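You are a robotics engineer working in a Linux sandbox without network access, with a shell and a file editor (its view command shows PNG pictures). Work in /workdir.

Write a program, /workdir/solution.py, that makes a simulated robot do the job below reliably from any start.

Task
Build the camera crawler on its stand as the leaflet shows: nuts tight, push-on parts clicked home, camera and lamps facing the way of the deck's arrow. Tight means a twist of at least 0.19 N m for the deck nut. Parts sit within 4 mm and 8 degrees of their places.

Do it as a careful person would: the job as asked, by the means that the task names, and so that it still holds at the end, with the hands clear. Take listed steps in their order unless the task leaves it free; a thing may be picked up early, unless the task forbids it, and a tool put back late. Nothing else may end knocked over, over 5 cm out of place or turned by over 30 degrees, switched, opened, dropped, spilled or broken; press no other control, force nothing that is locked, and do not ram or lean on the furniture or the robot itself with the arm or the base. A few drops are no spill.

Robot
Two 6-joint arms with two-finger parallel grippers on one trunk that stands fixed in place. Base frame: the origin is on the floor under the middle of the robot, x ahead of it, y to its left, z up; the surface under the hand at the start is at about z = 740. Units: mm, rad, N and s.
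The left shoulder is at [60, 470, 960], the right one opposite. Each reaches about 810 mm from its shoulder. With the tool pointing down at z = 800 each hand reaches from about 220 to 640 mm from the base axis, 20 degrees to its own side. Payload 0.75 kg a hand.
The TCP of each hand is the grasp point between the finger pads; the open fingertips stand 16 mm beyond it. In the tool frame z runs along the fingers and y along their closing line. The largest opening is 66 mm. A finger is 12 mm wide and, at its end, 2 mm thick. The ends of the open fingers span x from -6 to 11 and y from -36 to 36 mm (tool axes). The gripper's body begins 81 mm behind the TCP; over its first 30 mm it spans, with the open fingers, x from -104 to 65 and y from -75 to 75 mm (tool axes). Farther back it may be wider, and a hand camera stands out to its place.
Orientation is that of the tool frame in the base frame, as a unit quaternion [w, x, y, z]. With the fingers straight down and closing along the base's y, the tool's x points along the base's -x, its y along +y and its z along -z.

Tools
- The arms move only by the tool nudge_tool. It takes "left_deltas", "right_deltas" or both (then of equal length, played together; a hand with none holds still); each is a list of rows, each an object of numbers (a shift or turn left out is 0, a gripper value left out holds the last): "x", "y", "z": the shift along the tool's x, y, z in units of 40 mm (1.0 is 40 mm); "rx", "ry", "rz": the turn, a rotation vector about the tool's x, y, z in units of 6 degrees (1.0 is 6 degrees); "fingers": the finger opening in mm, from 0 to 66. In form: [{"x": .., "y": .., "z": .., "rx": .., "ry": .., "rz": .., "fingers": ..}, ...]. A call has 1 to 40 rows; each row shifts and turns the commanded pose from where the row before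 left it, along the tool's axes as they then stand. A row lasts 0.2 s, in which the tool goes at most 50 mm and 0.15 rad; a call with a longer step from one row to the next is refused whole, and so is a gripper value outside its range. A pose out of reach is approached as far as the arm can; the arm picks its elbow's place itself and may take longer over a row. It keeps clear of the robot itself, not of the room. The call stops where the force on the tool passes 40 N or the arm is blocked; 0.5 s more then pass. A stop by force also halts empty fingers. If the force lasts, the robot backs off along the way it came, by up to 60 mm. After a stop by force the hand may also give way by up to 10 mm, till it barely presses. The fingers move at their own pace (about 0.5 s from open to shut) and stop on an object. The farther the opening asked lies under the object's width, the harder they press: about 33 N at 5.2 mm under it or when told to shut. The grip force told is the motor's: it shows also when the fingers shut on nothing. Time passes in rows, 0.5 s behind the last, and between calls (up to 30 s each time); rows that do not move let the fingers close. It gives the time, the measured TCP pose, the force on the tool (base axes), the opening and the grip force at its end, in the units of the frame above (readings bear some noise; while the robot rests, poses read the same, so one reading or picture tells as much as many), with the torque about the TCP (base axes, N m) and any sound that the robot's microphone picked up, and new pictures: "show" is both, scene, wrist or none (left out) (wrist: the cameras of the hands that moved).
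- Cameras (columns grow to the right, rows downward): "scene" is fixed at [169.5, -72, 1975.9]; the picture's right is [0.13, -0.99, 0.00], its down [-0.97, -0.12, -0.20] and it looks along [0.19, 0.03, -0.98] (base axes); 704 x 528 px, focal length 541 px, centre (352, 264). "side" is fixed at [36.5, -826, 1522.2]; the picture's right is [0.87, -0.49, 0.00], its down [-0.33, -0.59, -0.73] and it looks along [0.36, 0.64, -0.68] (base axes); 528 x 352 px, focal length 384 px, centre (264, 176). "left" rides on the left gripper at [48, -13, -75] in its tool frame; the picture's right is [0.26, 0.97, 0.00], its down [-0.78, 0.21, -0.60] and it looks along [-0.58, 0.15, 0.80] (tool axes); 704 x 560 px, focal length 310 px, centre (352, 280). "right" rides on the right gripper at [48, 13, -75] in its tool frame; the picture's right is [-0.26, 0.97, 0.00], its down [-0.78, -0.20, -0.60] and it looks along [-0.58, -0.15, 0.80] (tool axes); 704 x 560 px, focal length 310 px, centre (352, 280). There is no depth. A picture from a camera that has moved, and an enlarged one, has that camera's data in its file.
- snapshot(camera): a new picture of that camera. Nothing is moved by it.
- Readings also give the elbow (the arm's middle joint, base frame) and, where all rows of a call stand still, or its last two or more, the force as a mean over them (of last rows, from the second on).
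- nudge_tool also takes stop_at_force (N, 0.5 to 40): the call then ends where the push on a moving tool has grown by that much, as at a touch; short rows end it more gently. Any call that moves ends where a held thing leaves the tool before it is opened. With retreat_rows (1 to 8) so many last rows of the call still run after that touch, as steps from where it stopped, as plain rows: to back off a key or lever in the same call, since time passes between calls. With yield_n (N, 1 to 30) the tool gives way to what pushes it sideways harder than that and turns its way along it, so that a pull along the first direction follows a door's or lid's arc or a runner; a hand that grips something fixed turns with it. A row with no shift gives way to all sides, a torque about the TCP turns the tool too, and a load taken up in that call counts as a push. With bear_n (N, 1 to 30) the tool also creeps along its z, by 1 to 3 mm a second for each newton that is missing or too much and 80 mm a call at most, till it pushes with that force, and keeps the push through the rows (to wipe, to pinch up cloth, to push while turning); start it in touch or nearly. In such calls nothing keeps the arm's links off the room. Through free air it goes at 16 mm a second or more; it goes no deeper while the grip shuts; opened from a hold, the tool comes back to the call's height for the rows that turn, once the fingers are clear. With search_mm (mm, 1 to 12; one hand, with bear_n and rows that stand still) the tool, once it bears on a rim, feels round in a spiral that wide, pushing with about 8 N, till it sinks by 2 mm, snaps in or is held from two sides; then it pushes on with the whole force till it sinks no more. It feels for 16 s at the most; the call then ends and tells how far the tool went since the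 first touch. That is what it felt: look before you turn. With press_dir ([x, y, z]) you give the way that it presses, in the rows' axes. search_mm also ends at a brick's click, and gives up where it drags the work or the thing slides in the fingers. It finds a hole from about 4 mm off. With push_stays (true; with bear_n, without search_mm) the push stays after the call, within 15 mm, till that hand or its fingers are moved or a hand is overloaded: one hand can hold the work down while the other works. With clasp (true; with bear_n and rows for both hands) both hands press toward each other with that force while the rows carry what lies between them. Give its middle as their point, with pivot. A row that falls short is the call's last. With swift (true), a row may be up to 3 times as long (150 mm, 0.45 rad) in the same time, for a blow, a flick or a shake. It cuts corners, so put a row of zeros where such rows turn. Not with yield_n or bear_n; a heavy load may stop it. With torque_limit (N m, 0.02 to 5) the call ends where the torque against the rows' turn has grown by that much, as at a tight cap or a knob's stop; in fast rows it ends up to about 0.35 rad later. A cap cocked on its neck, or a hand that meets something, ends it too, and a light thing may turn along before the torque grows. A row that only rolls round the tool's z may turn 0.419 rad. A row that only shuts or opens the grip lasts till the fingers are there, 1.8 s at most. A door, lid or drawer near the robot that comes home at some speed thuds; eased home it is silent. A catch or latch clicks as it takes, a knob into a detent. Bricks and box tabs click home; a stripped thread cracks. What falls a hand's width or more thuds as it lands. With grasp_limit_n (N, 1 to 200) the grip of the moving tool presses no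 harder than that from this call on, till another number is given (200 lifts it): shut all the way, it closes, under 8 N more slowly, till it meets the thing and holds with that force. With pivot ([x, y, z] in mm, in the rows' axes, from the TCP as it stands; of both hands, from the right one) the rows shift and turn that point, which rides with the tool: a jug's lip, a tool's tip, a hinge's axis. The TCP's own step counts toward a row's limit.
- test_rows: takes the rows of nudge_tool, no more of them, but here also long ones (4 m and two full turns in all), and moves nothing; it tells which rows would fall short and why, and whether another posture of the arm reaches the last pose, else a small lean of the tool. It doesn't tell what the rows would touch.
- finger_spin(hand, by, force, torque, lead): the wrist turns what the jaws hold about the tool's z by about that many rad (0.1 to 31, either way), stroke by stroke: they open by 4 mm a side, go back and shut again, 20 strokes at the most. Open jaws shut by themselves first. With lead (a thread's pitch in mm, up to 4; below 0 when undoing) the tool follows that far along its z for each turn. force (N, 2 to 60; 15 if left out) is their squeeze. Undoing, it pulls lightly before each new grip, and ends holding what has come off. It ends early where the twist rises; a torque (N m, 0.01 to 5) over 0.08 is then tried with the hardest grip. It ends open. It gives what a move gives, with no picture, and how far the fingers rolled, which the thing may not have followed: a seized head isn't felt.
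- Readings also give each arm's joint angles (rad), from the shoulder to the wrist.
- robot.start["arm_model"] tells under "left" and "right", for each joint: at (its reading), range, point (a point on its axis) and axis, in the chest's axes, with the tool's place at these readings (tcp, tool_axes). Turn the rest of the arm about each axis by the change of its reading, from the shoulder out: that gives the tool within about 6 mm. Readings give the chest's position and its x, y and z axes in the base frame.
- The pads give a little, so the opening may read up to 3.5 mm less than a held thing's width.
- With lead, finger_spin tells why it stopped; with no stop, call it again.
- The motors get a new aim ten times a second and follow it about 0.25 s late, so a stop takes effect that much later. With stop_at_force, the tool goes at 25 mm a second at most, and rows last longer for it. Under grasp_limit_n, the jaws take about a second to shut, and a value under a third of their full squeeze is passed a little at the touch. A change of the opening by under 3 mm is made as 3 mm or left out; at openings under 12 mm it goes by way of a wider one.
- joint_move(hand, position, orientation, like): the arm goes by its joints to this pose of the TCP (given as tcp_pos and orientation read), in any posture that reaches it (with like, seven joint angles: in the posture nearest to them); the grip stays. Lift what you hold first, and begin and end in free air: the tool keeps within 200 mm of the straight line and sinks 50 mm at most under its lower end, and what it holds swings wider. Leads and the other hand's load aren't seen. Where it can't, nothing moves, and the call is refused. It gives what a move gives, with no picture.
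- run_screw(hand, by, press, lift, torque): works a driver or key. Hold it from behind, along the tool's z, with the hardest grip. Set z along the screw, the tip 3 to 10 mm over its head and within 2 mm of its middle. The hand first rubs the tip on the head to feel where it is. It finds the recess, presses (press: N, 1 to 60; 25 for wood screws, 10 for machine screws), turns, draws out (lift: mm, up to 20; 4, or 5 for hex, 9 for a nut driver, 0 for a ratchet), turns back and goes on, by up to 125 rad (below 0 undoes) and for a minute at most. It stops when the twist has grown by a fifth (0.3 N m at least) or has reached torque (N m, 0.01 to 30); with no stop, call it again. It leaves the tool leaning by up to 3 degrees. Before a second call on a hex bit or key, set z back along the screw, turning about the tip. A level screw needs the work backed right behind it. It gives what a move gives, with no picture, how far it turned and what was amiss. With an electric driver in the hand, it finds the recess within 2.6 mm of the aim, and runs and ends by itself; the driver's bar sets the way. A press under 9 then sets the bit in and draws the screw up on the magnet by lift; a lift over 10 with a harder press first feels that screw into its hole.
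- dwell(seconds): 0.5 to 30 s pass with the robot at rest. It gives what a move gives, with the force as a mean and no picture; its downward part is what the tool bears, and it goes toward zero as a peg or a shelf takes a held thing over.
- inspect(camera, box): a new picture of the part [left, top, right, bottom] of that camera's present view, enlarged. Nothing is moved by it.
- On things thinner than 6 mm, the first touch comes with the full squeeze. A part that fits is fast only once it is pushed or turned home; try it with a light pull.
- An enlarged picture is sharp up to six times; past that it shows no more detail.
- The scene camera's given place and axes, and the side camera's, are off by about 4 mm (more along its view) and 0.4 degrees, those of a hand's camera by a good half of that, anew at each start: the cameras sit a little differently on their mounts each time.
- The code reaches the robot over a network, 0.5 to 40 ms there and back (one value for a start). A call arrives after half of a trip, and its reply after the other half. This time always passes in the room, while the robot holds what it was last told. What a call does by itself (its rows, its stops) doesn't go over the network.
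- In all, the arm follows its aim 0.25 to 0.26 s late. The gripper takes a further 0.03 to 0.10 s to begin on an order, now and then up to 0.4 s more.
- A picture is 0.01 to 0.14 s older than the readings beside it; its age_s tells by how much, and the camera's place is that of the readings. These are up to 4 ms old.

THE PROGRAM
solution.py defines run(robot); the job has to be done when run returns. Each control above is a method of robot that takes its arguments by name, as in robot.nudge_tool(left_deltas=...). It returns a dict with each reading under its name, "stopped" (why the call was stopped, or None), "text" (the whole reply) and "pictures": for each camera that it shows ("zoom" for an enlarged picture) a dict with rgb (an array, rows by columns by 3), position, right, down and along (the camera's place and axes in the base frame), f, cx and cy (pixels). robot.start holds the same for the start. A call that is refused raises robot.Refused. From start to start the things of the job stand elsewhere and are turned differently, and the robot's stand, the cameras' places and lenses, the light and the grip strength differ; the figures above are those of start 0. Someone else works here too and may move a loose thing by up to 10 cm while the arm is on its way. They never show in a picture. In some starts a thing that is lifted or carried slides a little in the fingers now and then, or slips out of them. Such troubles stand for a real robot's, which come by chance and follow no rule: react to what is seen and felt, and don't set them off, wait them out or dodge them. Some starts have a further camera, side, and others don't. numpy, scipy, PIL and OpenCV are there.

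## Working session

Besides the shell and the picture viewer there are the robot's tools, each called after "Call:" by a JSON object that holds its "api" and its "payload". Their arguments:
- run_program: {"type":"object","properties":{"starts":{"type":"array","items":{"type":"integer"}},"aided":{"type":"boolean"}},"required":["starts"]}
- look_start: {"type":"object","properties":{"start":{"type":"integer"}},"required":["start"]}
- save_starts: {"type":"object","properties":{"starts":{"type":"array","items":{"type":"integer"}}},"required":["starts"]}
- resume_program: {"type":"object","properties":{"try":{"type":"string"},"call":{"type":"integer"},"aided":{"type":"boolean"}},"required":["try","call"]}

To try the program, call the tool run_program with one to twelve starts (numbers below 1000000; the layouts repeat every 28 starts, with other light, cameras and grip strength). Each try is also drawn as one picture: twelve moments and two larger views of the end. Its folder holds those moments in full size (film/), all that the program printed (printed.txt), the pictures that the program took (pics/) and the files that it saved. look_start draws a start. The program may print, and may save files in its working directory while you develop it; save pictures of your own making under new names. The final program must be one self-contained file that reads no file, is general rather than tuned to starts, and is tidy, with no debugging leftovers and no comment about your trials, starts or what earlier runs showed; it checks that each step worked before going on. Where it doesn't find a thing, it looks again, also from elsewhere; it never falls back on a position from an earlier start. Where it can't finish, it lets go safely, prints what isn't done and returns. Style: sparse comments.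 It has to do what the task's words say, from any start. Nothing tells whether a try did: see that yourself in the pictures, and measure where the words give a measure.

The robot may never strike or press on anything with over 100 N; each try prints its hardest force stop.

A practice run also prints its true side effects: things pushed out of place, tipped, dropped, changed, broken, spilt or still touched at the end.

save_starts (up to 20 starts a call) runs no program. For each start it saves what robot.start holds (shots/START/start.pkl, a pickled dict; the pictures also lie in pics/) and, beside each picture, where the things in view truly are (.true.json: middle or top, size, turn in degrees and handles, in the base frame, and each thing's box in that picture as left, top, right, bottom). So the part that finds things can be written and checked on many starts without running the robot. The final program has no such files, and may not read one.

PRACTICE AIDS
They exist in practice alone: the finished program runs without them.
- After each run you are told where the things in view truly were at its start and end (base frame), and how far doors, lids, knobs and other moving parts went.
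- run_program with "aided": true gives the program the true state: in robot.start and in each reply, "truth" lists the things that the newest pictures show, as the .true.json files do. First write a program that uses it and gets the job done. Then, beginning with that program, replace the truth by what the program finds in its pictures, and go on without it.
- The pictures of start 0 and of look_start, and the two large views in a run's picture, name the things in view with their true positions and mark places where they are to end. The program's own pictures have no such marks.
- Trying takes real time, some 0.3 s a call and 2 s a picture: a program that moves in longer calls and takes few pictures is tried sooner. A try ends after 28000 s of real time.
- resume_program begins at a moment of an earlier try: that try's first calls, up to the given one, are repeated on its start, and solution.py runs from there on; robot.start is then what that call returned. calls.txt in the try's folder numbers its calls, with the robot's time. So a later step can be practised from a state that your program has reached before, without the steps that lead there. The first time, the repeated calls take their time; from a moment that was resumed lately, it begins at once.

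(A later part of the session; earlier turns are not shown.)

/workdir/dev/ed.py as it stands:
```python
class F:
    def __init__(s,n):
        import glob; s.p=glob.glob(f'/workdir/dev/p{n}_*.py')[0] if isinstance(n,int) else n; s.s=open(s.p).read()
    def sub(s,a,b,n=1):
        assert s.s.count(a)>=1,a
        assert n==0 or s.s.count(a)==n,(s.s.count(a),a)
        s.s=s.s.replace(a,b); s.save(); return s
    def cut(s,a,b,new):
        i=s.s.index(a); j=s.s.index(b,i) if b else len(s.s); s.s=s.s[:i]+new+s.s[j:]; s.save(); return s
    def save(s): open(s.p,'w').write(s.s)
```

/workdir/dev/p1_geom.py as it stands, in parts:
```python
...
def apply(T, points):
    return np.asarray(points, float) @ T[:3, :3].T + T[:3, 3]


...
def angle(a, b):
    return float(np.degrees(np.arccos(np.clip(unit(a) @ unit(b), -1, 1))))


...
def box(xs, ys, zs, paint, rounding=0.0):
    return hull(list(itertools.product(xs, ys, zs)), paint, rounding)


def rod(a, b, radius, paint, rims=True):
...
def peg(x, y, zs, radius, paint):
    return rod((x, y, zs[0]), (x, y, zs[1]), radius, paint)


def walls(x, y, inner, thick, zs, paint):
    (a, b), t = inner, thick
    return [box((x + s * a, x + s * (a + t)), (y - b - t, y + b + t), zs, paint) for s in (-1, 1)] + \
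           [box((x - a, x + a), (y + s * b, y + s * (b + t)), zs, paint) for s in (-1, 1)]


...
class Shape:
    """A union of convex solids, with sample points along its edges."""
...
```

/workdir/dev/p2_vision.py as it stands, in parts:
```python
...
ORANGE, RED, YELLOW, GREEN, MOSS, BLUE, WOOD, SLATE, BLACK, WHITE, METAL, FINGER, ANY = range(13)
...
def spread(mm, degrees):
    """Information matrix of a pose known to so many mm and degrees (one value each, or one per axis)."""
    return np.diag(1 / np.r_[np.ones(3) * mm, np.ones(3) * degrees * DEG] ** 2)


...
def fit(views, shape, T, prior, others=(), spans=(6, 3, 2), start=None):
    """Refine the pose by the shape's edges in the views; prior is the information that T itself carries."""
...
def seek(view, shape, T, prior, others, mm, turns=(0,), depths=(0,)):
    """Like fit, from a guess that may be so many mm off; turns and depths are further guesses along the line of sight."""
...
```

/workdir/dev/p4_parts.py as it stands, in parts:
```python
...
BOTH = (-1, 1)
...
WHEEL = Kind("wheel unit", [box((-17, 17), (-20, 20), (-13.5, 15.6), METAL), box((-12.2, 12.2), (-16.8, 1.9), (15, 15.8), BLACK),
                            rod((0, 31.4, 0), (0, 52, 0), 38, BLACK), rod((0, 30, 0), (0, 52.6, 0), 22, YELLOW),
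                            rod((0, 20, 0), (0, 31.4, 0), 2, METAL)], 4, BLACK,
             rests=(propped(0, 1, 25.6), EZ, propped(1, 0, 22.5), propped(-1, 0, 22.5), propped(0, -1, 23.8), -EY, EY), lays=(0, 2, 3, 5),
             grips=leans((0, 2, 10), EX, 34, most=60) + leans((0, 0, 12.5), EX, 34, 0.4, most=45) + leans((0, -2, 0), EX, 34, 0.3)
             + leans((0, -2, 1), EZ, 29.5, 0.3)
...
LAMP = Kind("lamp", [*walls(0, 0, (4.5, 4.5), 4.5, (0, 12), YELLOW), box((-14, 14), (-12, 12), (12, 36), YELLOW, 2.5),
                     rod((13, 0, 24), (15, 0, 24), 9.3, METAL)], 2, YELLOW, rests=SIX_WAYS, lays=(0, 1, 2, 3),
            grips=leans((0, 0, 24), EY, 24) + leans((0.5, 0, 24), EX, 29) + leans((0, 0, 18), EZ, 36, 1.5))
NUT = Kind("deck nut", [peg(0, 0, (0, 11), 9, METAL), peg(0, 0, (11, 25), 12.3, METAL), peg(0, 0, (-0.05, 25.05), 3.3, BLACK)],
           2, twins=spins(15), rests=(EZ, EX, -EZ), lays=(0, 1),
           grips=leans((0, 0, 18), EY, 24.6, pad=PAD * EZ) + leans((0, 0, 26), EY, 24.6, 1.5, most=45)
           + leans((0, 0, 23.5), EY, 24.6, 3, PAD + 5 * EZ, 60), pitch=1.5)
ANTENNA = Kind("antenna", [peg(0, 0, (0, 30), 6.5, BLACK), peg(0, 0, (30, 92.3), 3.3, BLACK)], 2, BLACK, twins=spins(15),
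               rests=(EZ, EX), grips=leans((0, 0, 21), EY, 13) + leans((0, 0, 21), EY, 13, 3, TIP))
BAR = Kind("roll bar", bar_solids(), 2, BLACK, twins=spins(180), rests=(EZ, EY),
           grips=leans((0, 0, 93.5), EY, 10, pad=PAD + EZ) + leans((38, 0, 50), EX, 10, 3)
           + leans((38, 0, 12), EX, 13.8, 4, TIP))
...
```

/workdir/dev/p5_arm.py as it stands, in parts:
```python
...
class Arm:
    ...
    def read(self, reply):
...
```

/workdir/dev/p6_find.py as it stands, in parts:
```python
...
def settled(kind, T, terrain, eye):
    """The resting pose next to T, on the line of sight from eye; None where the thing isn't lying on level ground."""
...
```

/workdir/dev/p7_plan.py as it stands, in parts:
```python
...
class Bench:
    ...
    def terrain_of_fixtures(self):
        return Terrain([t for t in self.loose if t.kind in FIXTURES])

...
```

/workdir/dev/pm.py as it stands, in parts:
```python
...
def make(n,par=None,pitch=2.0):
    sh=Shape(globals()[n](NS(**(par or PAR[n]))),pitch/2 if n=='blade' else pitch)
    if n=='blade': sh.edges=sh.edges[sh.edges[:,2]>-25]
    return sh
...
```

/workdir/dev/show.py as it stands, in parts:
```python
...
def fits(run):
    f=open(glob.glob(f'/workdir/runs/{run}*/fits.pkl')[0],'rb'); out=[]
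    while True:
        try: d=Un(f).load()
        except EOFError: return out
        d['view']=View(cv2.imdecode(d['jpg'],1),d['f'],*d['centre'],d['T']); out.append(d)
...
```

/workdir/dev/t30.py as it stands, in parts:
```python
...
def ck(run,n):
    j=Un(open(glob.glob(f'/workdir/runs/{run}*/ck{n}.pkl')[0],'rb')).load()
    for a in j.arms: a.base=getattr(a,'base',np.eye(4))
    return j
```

```bash
cd /workdir/runs; for s in 1008 1010 1013 1014; do echo == $s; grep -A12 "calibrate" 039_start$s/log.txt | grep -B0 -A7 "calibrate" | tail -8 | cut -c1-200; grep ERR 039_start$s/log.txt | cut -d' ' -f3-; done
```

```text
== 1008
[67] calibrate [0.98 1.9  0.63 0.53 0.37 2.62 0.6  1.73 0.34 0.89 2.33 1.23 0.52 0.58 0.42 0.45 2.55 0.93 0.42 0.55 0.81 0.46 1.74 0.7  0.84 4.74 0.2  0.44 0.54 0.39 0.56 0.89 1.03 0.84 1.09 1.08 0.56
 1.27 1.15 0.56 2.44 1.07 0.93 1.71] [[  -20.05    11.26     0.51    52.06    -1.13   -39.31]
 [  -15.55    74.17    67.75     0.16    -0.28    -0.91]
 [ 2734.84  -781.23    78.43     0.19   -11.23    -0.02]
 [   26.46     5.29     7.17  -102.45    -0.69   -25.03]
 [  -19.74    45.36  -109.08     0.7      0.3     -0.67]
 [ -657.36  5515.2   -210.43    -9.94   -10.53     0.03]
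 [-1632.88 -2552.15 -6703.63     3.75    -3.56    -6.09]]
left antenna 0.69 381.00 -237.00 794.00 | nan nan nan | -1.57 | 175.97
left deck_nut 0.83 316.00 -166.00 751.00 | -1.01 -0.01 -0.77 | -1.32 | 164.47
left mast_camera 0.76 478.00 -163.00 760.00 | -1.33 -1.47 0.24 | 0.24 | 183.33
left wheel_unit 0.54 362.00 -72.00 764.00 | 1.06 -1.37 -4.00 | -3.86 | 196.92
left stand 0.38 511.00 -16.00 768.00 | -0.71 -0.83 -0.20 | -0.20 | 211.19
left battery 0.44 488.00 156.00 772.00 | -4.49 -4.74 11.84 | nan | 137.66
left deck 0.57 541.00 291.00 765.00 | 0.45 -1.45 -0.71 | nan | 188.88
left receiver 0.77 313.00 339.00 761.00 | 0.47 0.48 0.09 | -0.24 | 167.68
left chassis 0.78 438.00 472.00 775.00 | 0.92 -0.53 -0.63 | nan | 201.62
right lamp 0.64 534.00 -549.00 752.00 | nan nan nan | 0.21 | 163.74
right bumper 0.77 401.00 -542.00 750.00 | -2.86 -1.27 -0.12 | -0.17 | 142.25
right bumper 0.78 293.00 -491.00 758.00 | -3.32 -0.80 0.96 | nan | 154.98
right wheel_unit 0.44 652.00 -467.00 766.00 | -0.10 -1.82 -2.60 | -1.46 | 190.78
right roll_bar 0.75 465.00 -460.00 796.00 | -2.31 -1.29 -2.82 | -1.98 | 158.65
right roll_bar 0.82 463.00 -414.00 795.00 | -3.93 -1.42 -3.85 | -3.05 | 199.84
right wheel_unit 0.52 478.00 -341.00 785.00 | -1.37 -1.82 -2.16 | -2.18 | 158.14
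right lamp 0.39 543.00 -337.00 761.00 | nan nan nan | -0.07 | 165.35
right deck_nut 0.74 694.00 -301.00 750.00 | -1.01 1.30 -2.26 | -2.81 | 126.25
right antenna 0.69 380.00 -288.00 795.00 | nan nan nan | -0.28 | 145.08
right wheel_unit 0.57 477.00 -252.00 787.00 | -2.05 -1.26 -0.41 | -0.51 | 153.58
right antenna 0.69 380.00 -238.00 795.00 | nan nan nan | -0.33 | 142.95
right deck_nut 0.83 318.00 -164.00 749.00 | 0.88 2.03 -2.65 | -3.20 | 128.12
right mast_camera 0.79 479.00 -163.00 759.00 | -0.46 -1.43 -1.11 | -1.11 | 147.31
right wheel_unit 0.56 361.00 -71.00 765.00 | -0.04 -0.34 -2.98 | -2.84 | 154.34
right stand 0.43 511.00 -16.00 768.00 | -0.87 -1.27 -0.14 | -0.14 | 179.60
right battery 0.77 492.00 160.00 760.00 | -0.19 -1.10 -0.27 | nan | 186.67
== 1010
[64] calibrate [1.21 1.98 0.89 1.33 0.37 0.5  1.62 0.5  0.4  1.73 0.76 0.48 0.58 0.68 0.27 1.35 0.6  0.57 0.91 0.41 1.24 3.39 0.82 0.33 0.36 0.79 1.24 1.72 0.66 1.04 0.71 0.94 0.87 1.42 0.64 1.18 0.3 
 0.95 1.04 0.72 1.58 1.85 1.3  0.62 0.96 0.45 1.34 1.27 1.49] [[   -7.       4.84     5.81    30.31    -8.75   -39.46]
 [  -30.85   -24.01   -72.36    -0.2     -0.13    -0.91]
 [ 2872.38 -1808.84  1425.65     0.76    -5.97    -0.01]
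 [   22.07     2.5     -3.64   -64.73   -22.11   -15.28]
 [ -179.03    64.11   -46.02     0.15     1.16    -0.44]
 [  444.03  1931.19   991.31    -7.27    -0.31     0.02]
 [ -700.93 -2144.49 -6212.02     3.6     -6.96    -0.46]]
left bumper 0.76 376.00 -222.00 760.00 | 4.63 -0.14 0.95 | 1.15 | 139.36
left wheel_unit 0.54 536.00 -191.00 784.00 | 6.57 -2.22 -2.88 | -2.82 | 200.54
left antenna 0.69 436.00 -136.00 794.00 | nan nan nan | -0.69 | 183.04
left wheel_unit 0.54 626.00 -102.00 785.00 | 6.74 -1.17 -2.21 | -2.33 | 199.38
left antenna 0.77 436.00 -86.00 794.00 | nan nan nan | -0.91 | 185.46
left wheel_unit 0.61 504.00 -46.00 771.00 | 6.20 -0.60 -1.23 | nan | 168.55
left lamp 0.59 316.00 3.00 751.00 | nan nan nan | -1.09 | 172.30
left receiver 0.66 367.00 18.00 753.00 | 4.25 -0.12 1.21 | 1.21 | 168.71
left stand 0.39 583.00 162.00 768.00 | 3.89 -0.38 0.02 | 0.02 | 180.14
left deck 0.51 557.00 371.00 768.00 | 3.14 -0.30 -0.89 | nan | 186.29
left battery 0.63 423.00 372.00 759.00 | 5.54 -1.05 -2.82 | -3.31 | 147.07
left chassis 0.80 486.00 592.00 778.00 | 3.45 -0.76 -0.35 | nan | 200.78
right deck_nut 0.67 439.00 -419.00 750.00 | 7.97 -2.42 -2.02 | -2.57 | 132.62
right bumper 0.81 342.00 -392.00 751.00 | 4.81 -0.97 0.61 | 0.56 | 147.01
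right lamp 0.70 492.00 -374.00 752.00 | nan nan nan | 0.35 | 127.67
right mast_camera 0.82 687.00 -370.00 759.00 | 6.47 -0.98 -0.83 | -0.83 | 189.62
right deck_nut 0.60 427.00 -311.00 758.00 | 7.70 -1.30 -3.01 | -3.28 | 134.23
right roll_bar 0.28 523.00 -318.00 783.00 | 6.24 -9.22 -16.22 | nan | 173.18
right roll_bar 0.78 521.00 -263.00 797.00 | 3.70 -0.35 -2.41 | -1.54 | 199.01
right bumper 0.68 375.00 -223.00 759.00 | 3.95 -0.90 0.12 | 0.32 | 147.61
right wheel_unit 0.56 625.00 -189.00 785.00 | 6.33 0.34 -2.48 | -2.52 | 160.27
right wheel_unit 0.53 534.00 -190.00 785.00 | 4.85 -0.99 -2.01 | -1.94 | 157.27
right antenna 0.70 436.00 -138.00 795.00 | nan nan nan | -0.33 | 148.16
right wheel_unit 0.52 626.00 -101.00 784.00 | 6.81 0.16 -2.73 | -2.85 | 200.96
right antenna 0.74 436.00 -88.00 795.00 | nan nan nan | -0.53 | 144.44
right wheel_unit 0.70 504.00 -44.00 767.00 | 5.87 0.83 -4.85 | nan | 172.96
right lamp 0.62 315.00 4.00 751.00 | nan nan nan | -0.91 | 170.75
right receiver 0.68 367.00 18.00 753.00 | 4.19 -0.45 1.47 | 1.47 | 170.92
right stand 0.40 584.00 162.00 768.00 | 4.79 0.25 -0.27 | -0.27 | 222.22
== 1013
[68] calibrate [ 0.97  0.91  0.46  0.74  0.33  2.53  0.61  1.41  1.01  1.5   0.75  0.68  0.91  0.94  1.25  1.03  1.03  0.68  0.23  0.68  0.25  0.35  0.56  0.47  3.43  0.59  0.49  0.41  1.02  0.76 28.1
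  0.86  1.38  0.91  1.85  0.69  1.11  1.33  0.87  1.34  1.35  1.    1.87  1.46  0.84] [[   -5.82     0.98     0.86    29.21    -0.67    -0.12]
 [   29.68    57.7   -101.12     0.89    -0.14    -0.  ]
 [  724.61 -1405.48  1187.12    -0.32     0.8     -0.01]
 [   10.04   -10.61     2.19   -10.97   -45.34    47.46]
 [  -98.19    51.67   -88.58     0.05     0.36     1.  ]
 [-3169.87  -174.15   -54.42    -1.77     7.88     0.01]
 [ -282.5  -1951.39 -4280.79     2.34     6.17    -2.41]]
left antenna 0.51 437.00 -232.00 798.00 | nan nan nan | 3.03 | 173.99
left antenna 0.65 437.00 -184.00 795.00 | nan nan nan | -0.39 | 180.42
left wheel_unit 0.58 520.00 -137.00 766.00 | 5.25 0.02 -1.65 | nan | 200.08
left wheel_unit 0.67 630.00 -41.00 763.00 | 6.91 -1.11 -4.59 | -4.45 | 199.02
left deck_nut 0.85 421.00 -14.00 752.00 | 3.21 1.00 -0.33 | -0.88 | 125.39
left stand 0.37 523.00 22.00 768.00 | 3.17 1.62 0.12 | 0.12 | 179.30
left deck_nut 0.79 414.00 45.00 751.00 | 5.15 -0.47 -1.38 | -1.93 | 127.75
left deck 0.50 565.00 243.00 768.00 | 2.02 2.09 -1.02 | nan | 182.37
left battery 0.76 428.00 245.00 762.00 | 2.27 1.27 0.49 | -0.16 | 140.77
left receiver 0.74 306.00 411.00 753.00 | 0.93 0.72 0.65 | 0.65 | 167.75
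left chassis 0.74 464.00 470.00 776.00 | 1.55 1.11 0.02 | nan | 200.78
right bumper 0.78 419.00 -529.00 751.00 | 6.15 0.98 0.94 | 0.89 | 138.80
right lamp 0.65 388.00 -469.00 751.00 | nan nan nan | -1.29 | 172.32
right roll_bar 0.80 522.00 -408.00 795.00 | 4.73 1.46 -3.53 | -2.77 | 157.78
right bumper 0.78 310.00 -408.00 750.00 | 5.51 -0.13 -0.15 | -0.20 | 141.86
right mast_camera 0.71 680.00 -400.00 760.00 | 6.18 3.53 0.02 | 0.02 | 186.50
right roll_bar 0.84 522.00 -361.00 795.00 | 4.68 1.77 -4.20 | -3.50 | 202.82
right wheel_unit 0.53 626.00 -286.00 784.00 | 7.20 2.91 -2.77 | -3.09 | 196.66
right wheel_unit 0.51 534.00 -287.00 786.00 | 4.81 1.60 -1.33 | -1.45 | 155.68
right lamp 0.44 419.00 -285.00 759.00 | nan nan nan | -1.52 | 131.07
right antenna 0.68 437.00 -236.00 794.00 | nan nan nan | -1.28 | 144.63
right antenna 0.72 437.00 -186.00 794.00 | nan nan nan | -1.74 | 143.68
right wheel_unit 0.56 520.00 -135.00 765.00 | 4.74 1.55 -3.45 | -3.31 | 162.13
right wheel_unit 0.57 629.00 -36.00 765.00 | 6.30 3.80 -3.40 | -3.26 | 197.40
right deck_nut 0.85 421.00 -14.00 751.00 | 3.13 1.35 -0.89 | -1.44 | 124.70
right stand 0.36 524.00 22.00 768.00 | 3.68 1.90 -0.46 | -0.46 | 180.29
right deck_nut 0.88 412.00 46.00 751.00 | 3.29 1.21 -0.88 | -1.43 | 164.97
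right battery 0.75 428.00 246.00 762.00 | 1.95 1.57 0.04 | -0.62 | 176.29
== 1014
[72] calibrate [1.01 2.49 0.36 0.85 0.99 2.5  0.44 1.57 0.75 0.89 1.41 0.22 1.39 0.92 0.61 1.62 0.55 0.46 0.89 0.57 1.16 1.49 1.53 1.01 1.52 0.55 1.17 0.84 0.45 1.11 1.41 0.33 0.97 0.91 0.58 0.57 3.21
 1.47 1.35 1.11 0.34 1.23 1.37 1.9  1.91 0.58 0.83 1.18 1.35 1.02 1.26 1.01 0.96 4.05 0.72 0.34] [[   -5.86    -0.7      2.36    36.01    17.       7.48]
 [  -42.6     19.67     4.73     0.07     0.33     0.23]
 [ 3404.08 -1316.38   439.51     4.14    -0.46    -0.01]
 [   29.16     0.01     2.68   -77.69   -27.85    -6.59]
 [ -230.38  -102.58  -195.52    -0.23     0.43    -0.2 ]
 [-1225.6   2763.71   839.95    -4.4     -1.59     0.03]
 [ -307.29 -1600.31     2.25     0.61    -2.75    -4.05]]
left antenna 0.61 434.00 -231.00 798.00 | nan nan nan | 2.31 | 174.62
left wheel_unit 0.60 339.00 -213.00 770.00 | 3.32 -0.10 -2.38 | nan | 197.99
left mast_camera 0.68 487.00 -204.00 768.00 | 1.78 1.19 -1.41 | -1.75 | 185.65
left antenna 0.68 433.00 -183.00 795.00 | nan nan nan | -0.46 | 183.69
left wheel_unit 0.47 469.00 -121.00 764.00 | 2.75 -1.02 -3.68 | -3.54 | 198.59
left stand 0.37 514.00 54.00 768.00 | 0.85 2.10 -0.36 | -0.36 | 216.25
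left deck 0.52 541.00 270.00 768.00 | 0.28 1.72 -0.70 | nan | 185.91
left battery 0.65 407.00 285.00 760.00 | 1.69 0.43 -2.39 | -2.70 | 147.69
left receiver 0.71 354.00 390.00 762.00 | 0.35 1.12 0.54 | 0.75 | 127.24
left chassis 0.76 538.00 457.00 780.00 | -0.50 2.38 0.97 | nan | 200.48
right bumper 0.80 348.00 -533.00 750.00 | 3.03 -0.09 0.48 | 0.43 | 176.48
right bumper 0.68 552.00 -515.00 749.00 | 3.10 1.69 -0.72 | -0.77 | 176.72
right lamp 0.58 463.00 -481.00 752.00 | nan nan nan | -0.18 | 162.72
right wheel_unit 0.54 695.00 -434.00 765.00 | 5.08 2.61 -4.87 | nan | 185.45
right roll_bar 0.80 519.00 -408.00 794.00 | 2.16 1.33 -4.59 | -3.92 | 198.24
right deck_nut 0.90 340.00 -368.00 759.00 | 3.95 0.67 -1.77 | -2.19 | 167.67
right roll_bar 0.67 519.00 -363.00 748.00 | 2.17 0.31 -51.29 | nan | 237.64
right deck_nut 0.86 317.00 -293.00 752.00 | 1.76 0.28 0.24 | -0.31 | 160.85
right wheel_unit 0.54 532.00 -288.00 783.00 | 3.09 1.28 -4.45 | -4.72 | 194.68
right antenna 0.72 434.00 -236.00 794.00 | nan nan nan | -1.77 | 177.46
right wheel_unit 0.59 338.00 -212.00 768.00 | 2.22 1.22 -3.83 | nan | 197.84
right mast_camera 0.71 486.00 -204.00 769.00 | 0.98 0.85 -0.06 | -0.40 | 183.56
right antenna 0.73 434.00 -186.00 794.00 | nan nan nan | -1.85 | 180.02
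right wheel_unit 0.60 467.00 -120.00 764.00 | 0.91 0.21 -3.67 | -3.53 | 194.88
right lamp 0.67 652.00 -116.00 750.00 | nan nan nan | -1.63 | 161.99
right stand 0.38 514.00 54.00 768.00 | 0.91 2.05 -0.46 | -0.46 | 170.77
```

```bash
cd /workdir/dev; cat show.py | head -40; cat > t43.py <<'EOF'
from t30 import *
from show import fits
import sys
D=[]
for run in ('039_start1008','039_start1010','039_start1013','039_start1014'):
    n0=max(int(os.path.basename(f)[2:-4]) for f in glob.glob(f'/workdir/runs/{run}*/ck*.pkl')); job=ck(run,n0); ter=job.terrain_of_fixtures()
    for d in fits(run):
        if d['tag']=='look' and d['found'].score>0.45 and d['view'].size[0]>8:
            S=settled(d['kind'],d['found'].T,ter,d['view'].T[:3,3])
            if S is not None: d['S']=S; D.append(d)
def test(kind,solids,name,pitch=2.0):
    sh=Shape(solids,pitch); out=[]
    for d in D:
        if d['kind'] is kind:
            f=fit([d['view']],sh,d['found'].T,spread(25,6),d['others'],(4,3,2))
            f=fit([d['view']],sh,f.T,spread(25,6),d['others'],(3,2))
            out.append((f.score,(apply(f.T,kind.shape.middle)-apply(d['S'],kind.shape.middle))[2],angle(f.T[2,:3],d['S'][2,:3])))
    out=np.array(out); print(name,len(out),'score %.3f dz %.2f sd %.2f tilt %.2f'%(out[:,0].mean(),np.median(out[:,1]),out[:,1].std(),np.median(out[:,2])),flush=True)
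def wheel(r=38,y0=31.4,y1=52,hr=22,hy0=30,hy1=52.6,bx=17,by=20,z0=-13.5,z1=15.6):
    return [box((-bx,bx),(-by,20),(z0,z1),METAL), box((-12.2,12.2),(-16.8,1.9),(z1-.6,z1+.2),BLACK), rod((0,y0,0),(0,y1,0),r,BLACK), rod((0,hy0,0),(0,hy1,0),hr,YELLOW), rod((0,20,0),(0,31.4,0),2,METAL)]
def nut(r=12.3,r0=9,h0=11,h=25,hole=3.3): return [peg(0,0,(0,h0),r0,METAL),peg(0,0,(h0,h),r,METAL),peg(0,0,(-.05,h+.05),hole,BLACK)]
def bar(foot=19,fr=6.9,r=5,top=93.5,bend=17,n=4):
    half=[(38,0,foot)]+[(38-bend+bend*np.cos(a),0,top-bend+bend*np.sin(a)) for a in np.linspace(0,np.pi/2,n)]
    path=half+[(-x,y,z) for x,y,z in half[::-1]]
    return [peg(i*38,0,(0,foot),fr,BLACK) for i in BOTH]+[rod(a,b,r,METAL,False) for a,b in zip(path,path[1:])]
if __name__=='__main__':
    for kw in ({},dict(r=37.5),dict(r=37),dict(r=36.5),dict(r=37,y0=32),dict(r=37,y1=51.4),dict(r=37,y0=30.8),dict(r=37,y1=52.6,hy1=53),dict(r=37,hr=21.5),dict(r=37,hr=22.5),dict(r=37,z1=15),dict(r=37,z0=-14.5),dict(r=37,bx=16.6),dict(r=37,by=19.5)): test(WHEEL,wheel(**kw),f'wheel {kw}')
    for kw in ({},dict(r=12),dict(r=12,r0=8.7),dict(r=12,h=24.5),dict(r=12,h0=10),dict(r=12,h0=12),dict(r=12,hole=3)): test(NUT,nut(**kw),f'nut {kw}',1.5)
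    for kw in ({},dict(foot=14.5),dict(foot=16),dict(foot=16,fr=6.5),dict(foot=16,top=92),dict(foot=16,top=95),dict(foot=16,r=4.6),dict(foot=16,bend=15),dict(foot=16,bend=19)): test(BAR,bar(**kw),f'bar {kw}')
EOF
time python3 t43.py
```

```text
# show.py run [tags] [from] [to] [size] [cols]: overlay of the logged fits
from lib import *
R=None; src=open('/workdir/dev/dev.py').read(); exec(src[src.index('class Un'):src.index('def trace')])
def fits(run):
    f=open(glob.glob(f'/workdir/runs/{run}*/fits.pkl')[0],'rb'); out=[]
    while True:
        try: d=Un(f).load()
        except EOFError: return out
        d['view']=View(cv2.imdecode(d['jpg'],1),d['f'],*d['centre'],d['T']); out.append(d)
if __name__=='__main__':
    a=sys.argv[1:]+[None]*6; tags=(a[1] or 'all').split(','); lo,hi=int(a[2] or 0),int(a[3] or 99999); size=int(a[4] or 330); ims=[]
    for d in fits(a[0]):
        if ('all' in tags or d['tag'] in tags) and lo<=d['n']<=hi and d['view'].size[0]>8:
            ims.append(draw(d['view'],d['kind'].shape,d['found'].T,d['others'],pad=40,size=size,text=f"{d['n']} {d['tag']} {d['found'].score:.2f} {d['found'].count:.0f}"))
    print(len(ims)); save(tile(ims[:40],int(a[5] or 1500//size)))
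wheel {} 17 score 0.534 dz -2.89 sd 0.95 tilt 1.18
wheel {'r': 37.5} 17 score 0.536 dz -2.59 sd 0.86 tilt 1.74
wheel {'r': 37} 17 score 0.529 dz -2.40 sd 0.79 tilt 1.50
wheel {'r': 36.5} 17 score 0.515 dz -2.01 sd 1.02 tilt 1.82
wheel {'r': 37, 'y0': 32} 17 score 0.504 dz -2.26 sd 0.87 tilt 1.62
wheel {'r': 37, 'y1': 51.4} 17 score 0.550 dz -1.53 sd 1.04 tilt 1.88
wheel {'r': 37, 'y0': 30.8} 17 score 0.542 dz -2.29 sd 0.87 tilt 1.57
wheel {'r': 37, 'y1': 52.6, 'hy1': 53} 17 score 0.523 dz -3.32 sd 0.93 tilt 1.65
wheel {'r': 37, 'hr': 21.5} 17 score 0.529 dz -2.40 sd 0.72 tilt 1.88
wheel {'r': 37, 'hr': 22.5} 17 score 0.527 dz -2.40 sd 0.82 tilt 1.91
wheel {'r': 37, 'z1': 15} 17 score 0.535 dz -1.40 sd 0.76 tilt 1.34
wheel {'r': 37, 'z0': -14.5} 17 score 0.526 dz -2.40 sd 0.84 tilt 1.90
wheel {'r': 37, 'bx': 16.6} 17 score 0.532 dz -2.41 sd 0.68 tilt 1.90
wheel {'r': 37, 'by': 19.5} 17 score 0.519 dz -2.40 sd 0.85 tilt 1.72
nut {} 11 score 0.789 dz -1.44 sd 0.95 tilt 1.77
nut {'r': 12} 11 score 0.787 dz 0.23 sd 0.81 tilt 3.10
nut {'r': 12, 'r0': 8.7} 11 score 0.789 dz 0.67 sd 0.79 tilt 3.10
nut {'r': 12, 'h': 24.5} 11 score 0.790 dz 1.13 sd 0.81 tilt 2.80
nut {'r': 12, 'h0': 10} 11 score 0.789 dz 0.29 sd 0.87 tilt 1.35
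nut {'r': 12, 'h0': 12} 11 score 0.770 dz 0.29 sd 0.80 tilt 3.67
nut {'r': 12, 'hole': 3} 11 score 0.729 dz 0.47 sd 1.03 tilt 3.32
bar {} 6 score 0.776 dz -2.96 sd 0.84 tilt 1.11
bar {'foot': 14.5} 6 score 0.784 dz -2.30 sd 0.94 tilt 0.90
bar {'foot': 16} 6 score 0.783 dz -2.45 sd 0.78 tilt 0.87
bar {'foot': 16, 'fr': 6.5} 6 score 0.776 dz -2.97 sd 0.93 tilt 1.46
bar {'foot': 16, 'top': 92} 6 score 0.784 dz -1.27 sd 0.63 tilt 0.79
bar {'foot': 16, 'top': 95} 6 score 0.780 dz -4.02 sd 0.83 tilt 0.81
bar {'foot': 16, 'r': 4.6} 6 score 0.720 dz 3.90 sd 4.21 tilt 0.93
bar {'foot': 16, 'bend': 15} 6 score 0.781 dz -2.60 sd 0.72 tilt 0.82
bar {'foot': 16, 'bend': 19} 6 score 0.777 dz -2.34 sd 0.77 tilt 1.34
real	0m14.005s
user	0m13.740s
sys	0m0.369s
```

```bash
cd /workdir/dev; cat > t44.py <<'EOF'
from t43 import *
def ev(kind,solids,pitch):
    sh=Shape(solids,pitch); out=[]
    for d in D:
        if d['kind'] is kind:
            f=fit([d['view']],sh,d['S'],spread((3,3,.4),(.5,.5,5)),d['others'],(5,3,2))
            g=fit([d['view']],sh,f.T,spread(25,6),d['others'],(4,3,2))
            out.append((f.score,(apply(g.T,kind.shape.middle)-apply(d['S'],kind.shape.middle))[2],g.score))
    out=np.array(out); return out[:,0].mean()-0.004*abs(np.median(out[:,1])),out[:,0].mean(),np.median(out[:,1]),out[:,2].mean()
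def descend(kind,make,p,step,pitch=2.0):
    best=ev(kind,make(**p),pitch); print('start',np.round(best,3))
    for rnd in range(3):
        ch=False
        for k in p:
            for s in (-1,1):
                while True:
                    q=dict(p); q[k]=round(q[k]+s*step.get(k,.4),2); e=ev(kind,make(**q),pitch)
                    if e[0]>best[0]+0.0007: best,p,ch=e,q,True
                    else: break
        print(p,np.round(best,3),flush=True)
        if not ch: break
descend(NUT,nut,dict(r=12.1,r0=9,h0=10.5,h=25,hole=3.3),dict(r=.15,r0=.2,h0=.5,h=.3,hole=.15),1.5)
descend(BAR,bar,dict(foot=15,fr=6.9,r=5,top=92,bend=17),dict(foot=1,fr=.2,r=.15,top=.6,bend=1.5))
descend(WHEEL,wheel,dict(r=37.6,y0=31.4,y1=51.6,hr=22,hy0=30,hy1=52.2,bx=17,by=20,z0=-13.5,z1=15.2),{})
EOF
time python3 t44.py
```

```text
start [ 0.53  0.53 -0.17  0.58]
{'r': 12.1, 'r0': 9, 'h0': 11.0, 'h': 25, 'hole': 3.3} [ 0.53  0.53 -0.09  0.59]
{'r': 12.1, 'r0': 9, 'h0': 11.0, 'h': 25, 'hole': 3.3} [ 0.53  0.53 -0.09  0.59]
start [ 0.78  0.78 -1.03  0.79]
{'foot': 14, 'fr': 6.9, 'r': 5, 'top': 90.8, 'bend': 17} [ 0.79  0.79 -0.04  0.79]
{'foot': 14, 'fr': 6.9, 'r': 5, 'top': 90.8, 'bend': 17} [ 0.79  0.79 -0.04  0.79]
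start [ 0.48  0.49 -1.06  0.52]
{'r': 36.4, 'y0': 29.0, 'y1': 51.2, 'hr': 22, 'hy0': 30, 'hy1': 52.2, 'bx': 17, 'by': 20, 'z0': -13.5, 'z1': 15.2} [0.57 0.58 0.02 0.58]
{'r': 36.0, 'y0': 29.0, 'y1': 51.6, 'hr': 22, 'hy0': 30, 'hy1': 52.6, 'bx': 17, 'by': 20, 'z0': -13.1, 'z1': 15.2} [ 0.58  0.59 -0.42  0.59]
{'r': 36.0, 'y0': 29.0, 'y1': 51.6, 'hr': 22, 'hy0': 30, 'hy1': 52.6, 'bx': 17, 'by': 20, 'z0': -13.1, 'z1': 15.2} [ 0.58  0.59 -0.42  0.59]
real	1m8.904s
user	1m8.547s
sys	0m0.247s
```

```bash
cd /workdir/dev; sed -n 110,291p p2_vision.py
```

```text
            depth[k], paint[k], normal[k] = d[k], p[k], n[k]
    return depth, paint, normal


Outline = namedtuple("Outline", "points across paints shades weight")


def crests(edges, eye):
    """Where the edge points appear from eye: round edges and tubes show their outermost line."""
    sight = unit(eye - edges[:, :3])
    side = unit(np.cross(edges[:, 3:6], sight))
    n1, n2, rounding, radius = edges[:, 6:9], edges[:, 9:12], edges[:, 12:13], edges[:, 13:]
    facing = 1 * ((n1 * sight).sum(1) > 0) + ((n2 * sight).sum(1) > 0)
    facing[radius[:, 0] != 0] = 1
    out = np.where(radius != 0, side * np.sign(radius), unit(n1 + n2))
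    sharp = edges[:, :3] + side * radius
    crest = np.where((facing == 1)[:, None], side * np.sign((side * out).sum(1))[:, None], out)
    return sharp + rounding * (crest - n1 - n2), sharp + 0.06 * out, side, facing, np.abs((edges[:, 3:6] * sight).sum(1))


def outline(view, shape, T, others=(), most=900):
    """The shape's edge points that the view should show, with the paint and brightness on either side."""
    C = inv(view.T) @ T
    points, outside, side, facing, lean = crests(shape.edges, inv(C)[:3, 3])
    c = apply(C, outside)
    k = np.flatnonzero((facing > 0) & (c[:, 2] > 15) & (lean < 0.97) & view.shows(apply(T, points), 4))
    k = k[np.unique(np.linspace(0, len(k) - 1, min(len(k), 2 * most)).astype(int))] if len(k) else k
    things = [(shape, T), *others]
    k = k[cast(things, view.T, c[k] / c[k, 2:])[0] > c[k, 2] - 0.8]
    across = unit((side[k] @ C[:3, :3].T)[:, :2])
    rays, step = c[k] / c[k, 2:], np.c_[across, np.zeros(len(k))] * 1.3 / view.f
    depth, paints, normals = (a.reshape(2, len(k), *a.shape[1:]) for a in cast(things, view.T, np.r_[rays - step, rays + step]))
    glancing = np.abs((normals * unit(rays)).sum(-1)) < 0.25
    paints = np.where(glancing & (paints == BLUE), ANY, paints)
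    crease = (normals[0] * normals[1]).sum(1) < 0.85
    jump = np.abs(depth[0] - depth[1]) > 4 + 8 * c[k, 2] / view.f
    weight = np.where(paints[0] != paints[1], 1.0, np.where(crease, 0.6, 0.3 * jump))
    weight *= np.where((facing[k] == 2) & (shape.edges[k, 12] > 0), 0.4, 1) * (paints != FINGER).all(0)
    weight *= np.sqrt(1 - lean[k] ** 2)
    shades = COLOURS.mean(1)[paints] * (0.68 + 0.32 * normals @ view.T[2, :3])
    keep = weight > 0
    return Outline(points[k][keep], across[keep], paints.T[keep], shades.T[keep], weight[keep])


def likeness(line, a, b):
    """From 0 to 1: how much the colours a and b, on the two sides of each edge point, look like that edge."""
    la, lb = a.mean(-1), b.mean(-1)
    ta, tb = tint(a), tint(b)
    step = (lb - la) / (0.5 * (la + lb) + 20)
    contrast = np.sqrt(step ** 2 + 2 * ((tb - ta) ** 2).sum(-1))
    score = contrast ** 2 / (contrast ** 2 + 0.1 ** 2)

    def match(t, paint):
        own = TINTS[paint][:, None]
        own = own * np.clip((t * own).sum(-1) / ((own * own).sum(-1) + 1e-6), 0.75, 1)[..., None]
        return np.exp(-0.5 * (((t - own) ** 2).sum(-1) / TOLERANCE[paint][:, None] ** 2) ** 2)

    pa, pb = line.paints.T
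    for own, other, t in ((pa, pb, ta), (pb, pa, tb)):
        score *= 0.06 + 0.94 * match(t, own)
        score *= 1 - 0.85 * ((own != other) & (other <= BLUE))[:, None] * match(t, other) * (1 - match(t, own) * (own != ANY)[:, None])
    expected = np.log(line.shades[:, 1] / line.shades[:, 0])
    shiny, vivid = (line.paints == METAL).any(1), (line.paints <= BLUE).any(1) & (pa != pb)
    sure = np.clip((np.abs(expected) - np.where(shiny | vivid, 0.8, 0.2)) * 3, 0, 0.9)
    return score * (1 - sure[:, None] * (step * np.sign(expected)[:, None] < 0)), contrast


def edge_choices(view, line, T, span):
    """For each edge point the three best edges across it: their offsets in pixels and their likeness."""
    uv = view.pixels(apply(T, line.points))
    t = np.arange(-span - 2, span + 3.0)
    along = line.across[:, ::-1] * (1, -1)
    at = uv[:, None] + t[:, None] * line.across[:, None]
    strip = sum(view.sample(at + s * along[:, None]) for s in (-1.2, 0, 1.2)) / 3
    slope = np.linalg.norm(strip[:, 2:] - strip[:, :-2], axis=2)
    left, mid, right = slope[:, :-2], slope[:, 1:-1], slope[:, 2:]
    score = likeness(line, strip[:, :-4], strip[:, 4:])[0] * ((mid >= left) & (mid > right))
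    offset = t[2:-2] + np.clip(0.5 * (left - right) / np.minimum(left - 2 * mid + right, -1e-6), -0.5, 0.5)
    best = np.argsort(-score, axis=1)[:, :3]
    return (uv * line.across).sum(1)[:, None] + np.take_along_axis(offset, best, 1), np.take_along_axis(score, best, 1)


def best_shift(view, line, T, span):
    """The shift in pixels at which the outline fits best, and how well."""
    k = np.unique(np.linspace(0, len(line.weight) - 1, 160).astype(int))
    line = Outline(*(a[k] for a in line))
    steps = np.array([s for s in itertools.product(range(-span, span + 1), repeat=2) if norm(s) <= span + 0.5], float)
    at = view.pixels(apply(T, line.points))[:, None] + steps
    score = line.weight @ likeness(line, *(view.sample(at + s * line.across[:, None]) for s in (-1.1, 1.1)))[0]
    score /= line.weight.sum()
    best = np.argmax(score * (1 - 0.15 * (steps ** 2).sum(1) / span ** 2))
    return steps[best], float(score[best])


def spread(mm, degrees):
    """Information matrix of a pose known to so many mm and degrees (one value each, or one per axis)."""
    return np.diag(1 / np.r_[np.ones(3) * mm, np.ones(3) * degrees * DEG] ** 2)


Fit = namedtuple("Fit", "T score count info")


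def fit(views, shape, T, prior, others=(), spans=(6, 3, 2), start=None):
    """Refine the pose by the shape's edges in the views; prior is the information that T itself carries."""
    guess, T = T, T if start is None else start
    score, count, info = 0.0, 0.0, prior
    for span in spans:
        seen = []
        for view in views:
            line = outline(view, shape, T, others(view) if callable(others) else others)
            if len(line.weight) > 3:
                seen.append((view, line, *edge_choices(view, line, T, span)))
        if not seen:
            return Fit(T, 0.0, 0.0, prior)
        for width in np.geomspace(span * 0.7, max(span * 0.25, 0.6), 4):
            info, pull, hits, count = prior.copy(), prior @ gap(T, guess), 0.0, 0.0
            for view, line, places, scores in seen:
                world = apply(T, line.points)
                c = apply(inv(view.T), world)
                misses = places - (view.pixels(world) * line.across).sum(1)[:, None]
                odds = scores * np.exp(-0.5 * (misses / width) ** 2)
                pick = odds.argmax(1)[:, None]
                miss, w = np.take_along_axis(misses, pick, 1)[:, 0], odds.max(1) * line.weight
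                g = np.c_[line.across, -(line.across * c[:, :2]).sum(1) / c[:, 2]] * view.f / c[:, 2:] @ view.T[:3, :3].T
                J = np.c_[g, np.cross(world - T[:3, 3], g)]
                trust = w / (1 + len(w) / 150) / (width ** 2 + (0.25 / view.grain(T[:3, 3])) ** 2)
                info += J.T @ (J * trust[:, None])
                pull += J.T @ (miss * trust)
                slack = max(1.0, 0.5 / view.grain(T[:3, 3]))
                hits += line.weight @ (scores * np.exp(-0.5 * (misses / slack) ** 2)).max(1)
                count += line.weight.sum()
            T = moved(T, np.linalg.solve(info, pull))
            score = hits / count
    return Fit(T, float(score), float(count), info)


def seek(view, shape, T, prior, others, mm, turns=(0,), depths=(0,)):
    """Like fit, from a guess that may be so many mm off; turns and depths are further guesses along the line of sight."""
    middle = apply(T, shape.middle)
    view = view.cut(middle, 1.5 * shape.reach + 2 * mm + 10)
    fine, sight = view.grain(middle), unit(middle - view.T[:3, 3])
    rough = view.shrunk(mm / 11 / fine)
    grain, best = rough.grain(middle), Fit(T, 0.0, 0.0, prior)
    for degrees, depth in itertools.product(turns, depths):
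        start = frame(middle + sight * depth, rot(sight * degrees * DEG)) @ shift(*-middle) @ T
        line = outline(rough, shape, start, others)
        if len(line.weight) > 7:
            step = best_shift(rough, line, start, int(np.ceil(mm / grain)))[0]
            start = moved(start, np.r_[rough.T[:3, :2] @ step * grain, 0, 0, 0])
            best = max(best, fit([rough], shape, T, prior, others, (4, 3), start), key=lambda f: f.score)
    while best.count and grain > 1.2 * fine:
        grain = max(grain / 2.5, fine)
        best = fit([view.shrunk(grain / fine)], shape, T, prior, others, (5, 3), best.T)
    return best


def white_balance(view):
    """Gains that give the table its usual grey."""
    x, y = np.mgrid[330:680:5, -450:700:5].reshape(2, -1)
    points = np.c_[x, y, np.full(len(x), TABLE)]
    points = points[view.shows(points, 3)]
    if len(points) < 200:
        return np.ones(3)
    rgb = view.sample(view.pixels(points))
    rgb = rgb[np.linalg.norm(tint(rgb) - tint(TABLE_GREY), axis=1) < 0.17]
    if len(rgb) < 100:
        return np.ones(3)
    level = rgb.mean(1)
    return TABLE_GREY / np.median(rgb[level > 0.6 * np.percentile(level, 85)], axis=0)


def mosaic(whole, tiles):
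    """One large view made of enlarged pictures from the same camera."""
    k = tiles[0].f / whole.f
    rgb = cv2.resize(whole.rgb, None, fx=k, fy=k, interpolation=cv2.INTER_LINEAR)
    for tile in tiles:
        a = tiles[0].f / tile.f
        M = np.c_[np.eye(2) * a, k * whole.centre - 0.5 - a * (tile.centre - 0.5)]
        where = cv2.warpAffine(np.full(tile.rgb.shape[:2], 255, np.uint8), M, rgb.shape[1::-1]) == 255
        part = cv2.warpAffine(tile.rgb, M, rgb.shape[1::-1], flags=cv2.INTER_CUBIC, borderMode=cv2.BORDER_REPLICATE)[where]
        rgb[where] = np.clip(part * (rgb[where].mean(0) / part.mean(0)), 0, 255)
    return View(rgb, whole.f * k, *(whole.centre * k), whole.T)
```

```bash
cd /workdir/dev; python3 - <<'EOF'
from ed import F
f=F('t44.py')
f.sub("f=fit([d['view']],sh,d['S'],spread((3,3,.4),(.5,.5,5)),d['others'],(5,3,2))","f=seek(d['view'],sh,d['S'],spread((3,3,.4),(.5,.5,5)),d['others'],3)")
f.sub("g=fit([d['view']],sh,f.T,spread(25,6),d['others'],(4,3,2))","g=seek(d['view'],sh,f.T,spread(25,6),d['others'],3)")
f.sub("dict(foot=15,fr=6.9,r=5,top=92,bend=17)","dict(foot=14,fr=6.9,r=5,top=91.4,bend=17)")
f.sub("dict(r=37.6,y0=31.4,y1=51.6,hr=22,hy0=30,hy1=52.2,bx=17,by=20,z0=-13.5,z1=15.2)","dict(r=37.2,y0=30.2,y1=51.6,hr=22,hy0=30,hy1=52.2,bx=17,by=20,z0=-13.5,z1=15.2)")
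EOF
time python3 t44.py; python3 show.py 039_start1013 look 0 9999 250 6
```

```text
start [0.81 0.81 1.12 0.84]
{'r': 12.25, 'r0': 9, 'h0': 10.5, 'h': 25, 'hole': 3.3} [ 0.84  0.84 -0.12  0.84]
{'r': 12.25, 'r0': 9, 'h0': 10.5, 'h': 25, 'hole': 3.3} [ 0.84  0.84 -0.12  0.84]
start [ 0.79  0.79 -0.42  0.79]
{'foot': 14, 'fr': 6.9, 'r': 5, 'top': 90.8, 'bend': 17} [ 0.79  0.79 -0.02  0.79]
{'foot': 14, 'fr': 6.9, 'r': 5, 'top': 90.8, 'bend': 17} [ 0.79  0.79 -0.02  0.79]
start [ 0.53  0.54 -0.91  0.55]
{'r': 36.4, 'y0': 29.0, 'y1': 51.2, 'hr': 22, 'hy0': 30, 'hy1': 52.2, 'bx': 17, 'by': 20, 'z0': -12.7, 'z1': 15.2} [0.59 0.59 0.03 0.59]
{'r': 36.4, 'y0': 29.0, 'y1': 51.2, 'hr': 22, 'hy0': 30, 'hy1': 52.2, 'bx': 17, 'by': 20, 'z0': -12.7, 'z1': 15.2} [0.59 0.59 0.03 0.59]
28
real	1m53.913s
user	1m54.605s
sys	0m0.708s
```

View /workdir/pics/m.png

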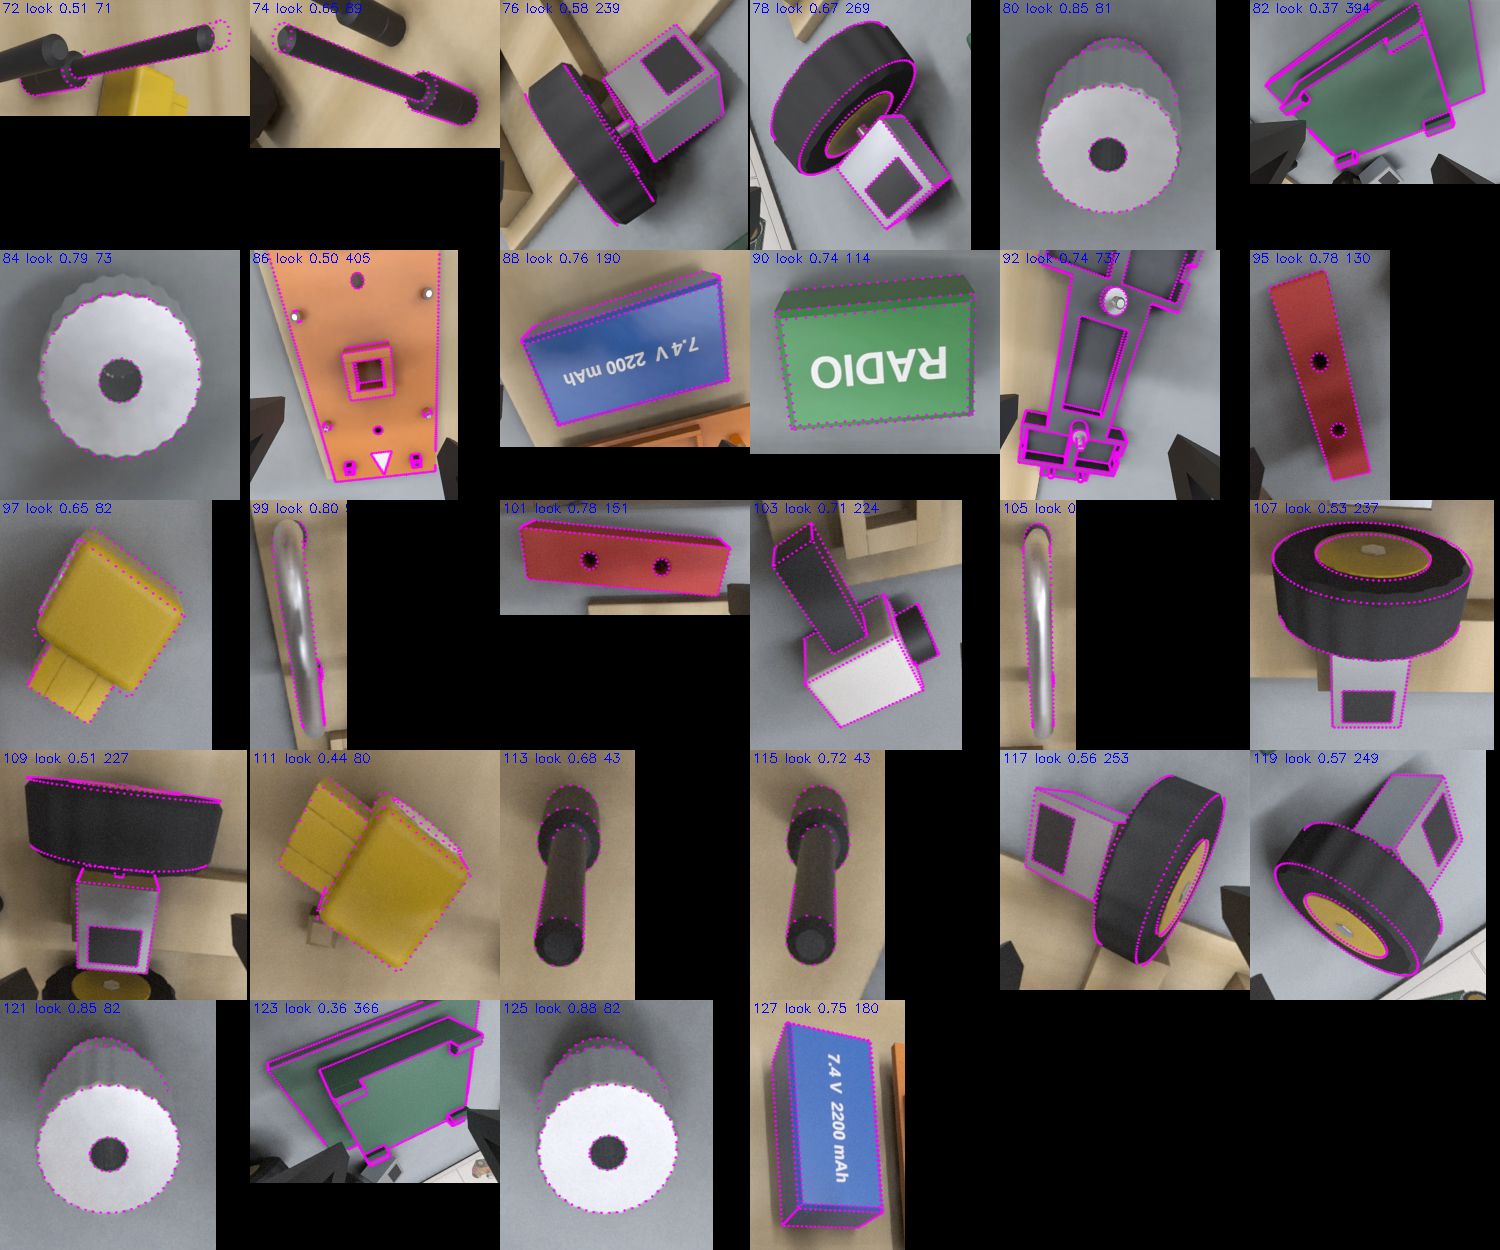

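```bash
cd /workdir/dev; python3 - <<'EOF'
s=open('t44.py').read(); s=s[:s.index("descend(NUT")]
s+='''
print(np.round(ev(WHEEL,wheel(r=37,y0=29.4,y1=51.3,hy1=52.2,z0=-13,z1=15.2),2.0),3),np.round(ev(WHEEL,wheel(r=36.7,y0=29.2,y1=51.2,hy1=52.2,z0=-13,z1=15.2),2.0),3),np.round(ev(WHEEL,wheel(),2.0),3))
def ant(h0,r0,h,r): return [peg(0,0,(0,h0),r0,BLACK),peg(0,0,(h0,h),r,BLACK)]
descend(ANTENNA,ant,dict(h0=30,r0=6.5,h=92.3,r=3.3),dict(h0=1,r0=.15,h=1,r=.1))
def lamp(w=9,h0=12,x=14,y=12,h=36,rd=2.5,lr=9.3,lx=15): return [*walls(0,0,(4.5,4.5),w-4.5,(0,h0),YELLOW),box((-x,x),(-y,y),(h0,h),YELLOW,rd),rod((13,0,24),(lx,0,24),lr,METAL)]
descend(LAMP,lamp,dict(w=9,h0=12,x=14,y=12,h=36,rd=2.5,lr=9.3,lx=15),dict(w=.3,h0=.4,x=.3,y=.3,h=.3,rd=.5,lr=.3,lx=.3))
'''
open('t45.py','w').write(s)
EOF
time python3 t45.py
```

```text
[ 0.57  0.57 -0.25  0.58] [ 0.58  0.58 -0.09  0.59] [ 0.46  0.46 -1.    0.49]
start [ 0.51  0.51 -0.75  0.56]
{'h0': 29, 'r0': 6.5, 'h': 92.3, 'r': 3.4} [ 0.52  0.52 -0.82  0.54]
{'h0': 28, 'r0': 6.5, 'h': 87.3, 'r': 3.4} [0.64 0.64 0.44 0.65]
{'h0': 28, 'r0': 6.5, 'h': 87.3, 'r': 3.4} [0.64 0.64 0.44 0.65]
start [ 0.63  0.63 -1.06  0.66]
{'w': 9, 'h0': 12.4, 'x': 13.7, 'y': 12, 'h': 36, 'rd': 2.0, 'lr': 8.7, 'lx': 14.7} [ 0.66  0.67 -0.22  0.68]
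{'w': 9, 'h0': 12.4, 'x': 13.7, 'y': 11.7, 'h': 36, 'rd': 2.0, 'lr': 9.0, 'lx': 14.7} [ 0.67  0.67 -0.    0.68]
{'w': 9, 'h0': 12.4, 'x': 13.7, 'y': 11.4, 'h': 36, 'rd': 2.0, 'lr': 9.0, 'lx': 14.7} [0.67 0.68 0.25 0.68]
real	1m27.358s
user	1m29.415s
sys	0m1.128s
```

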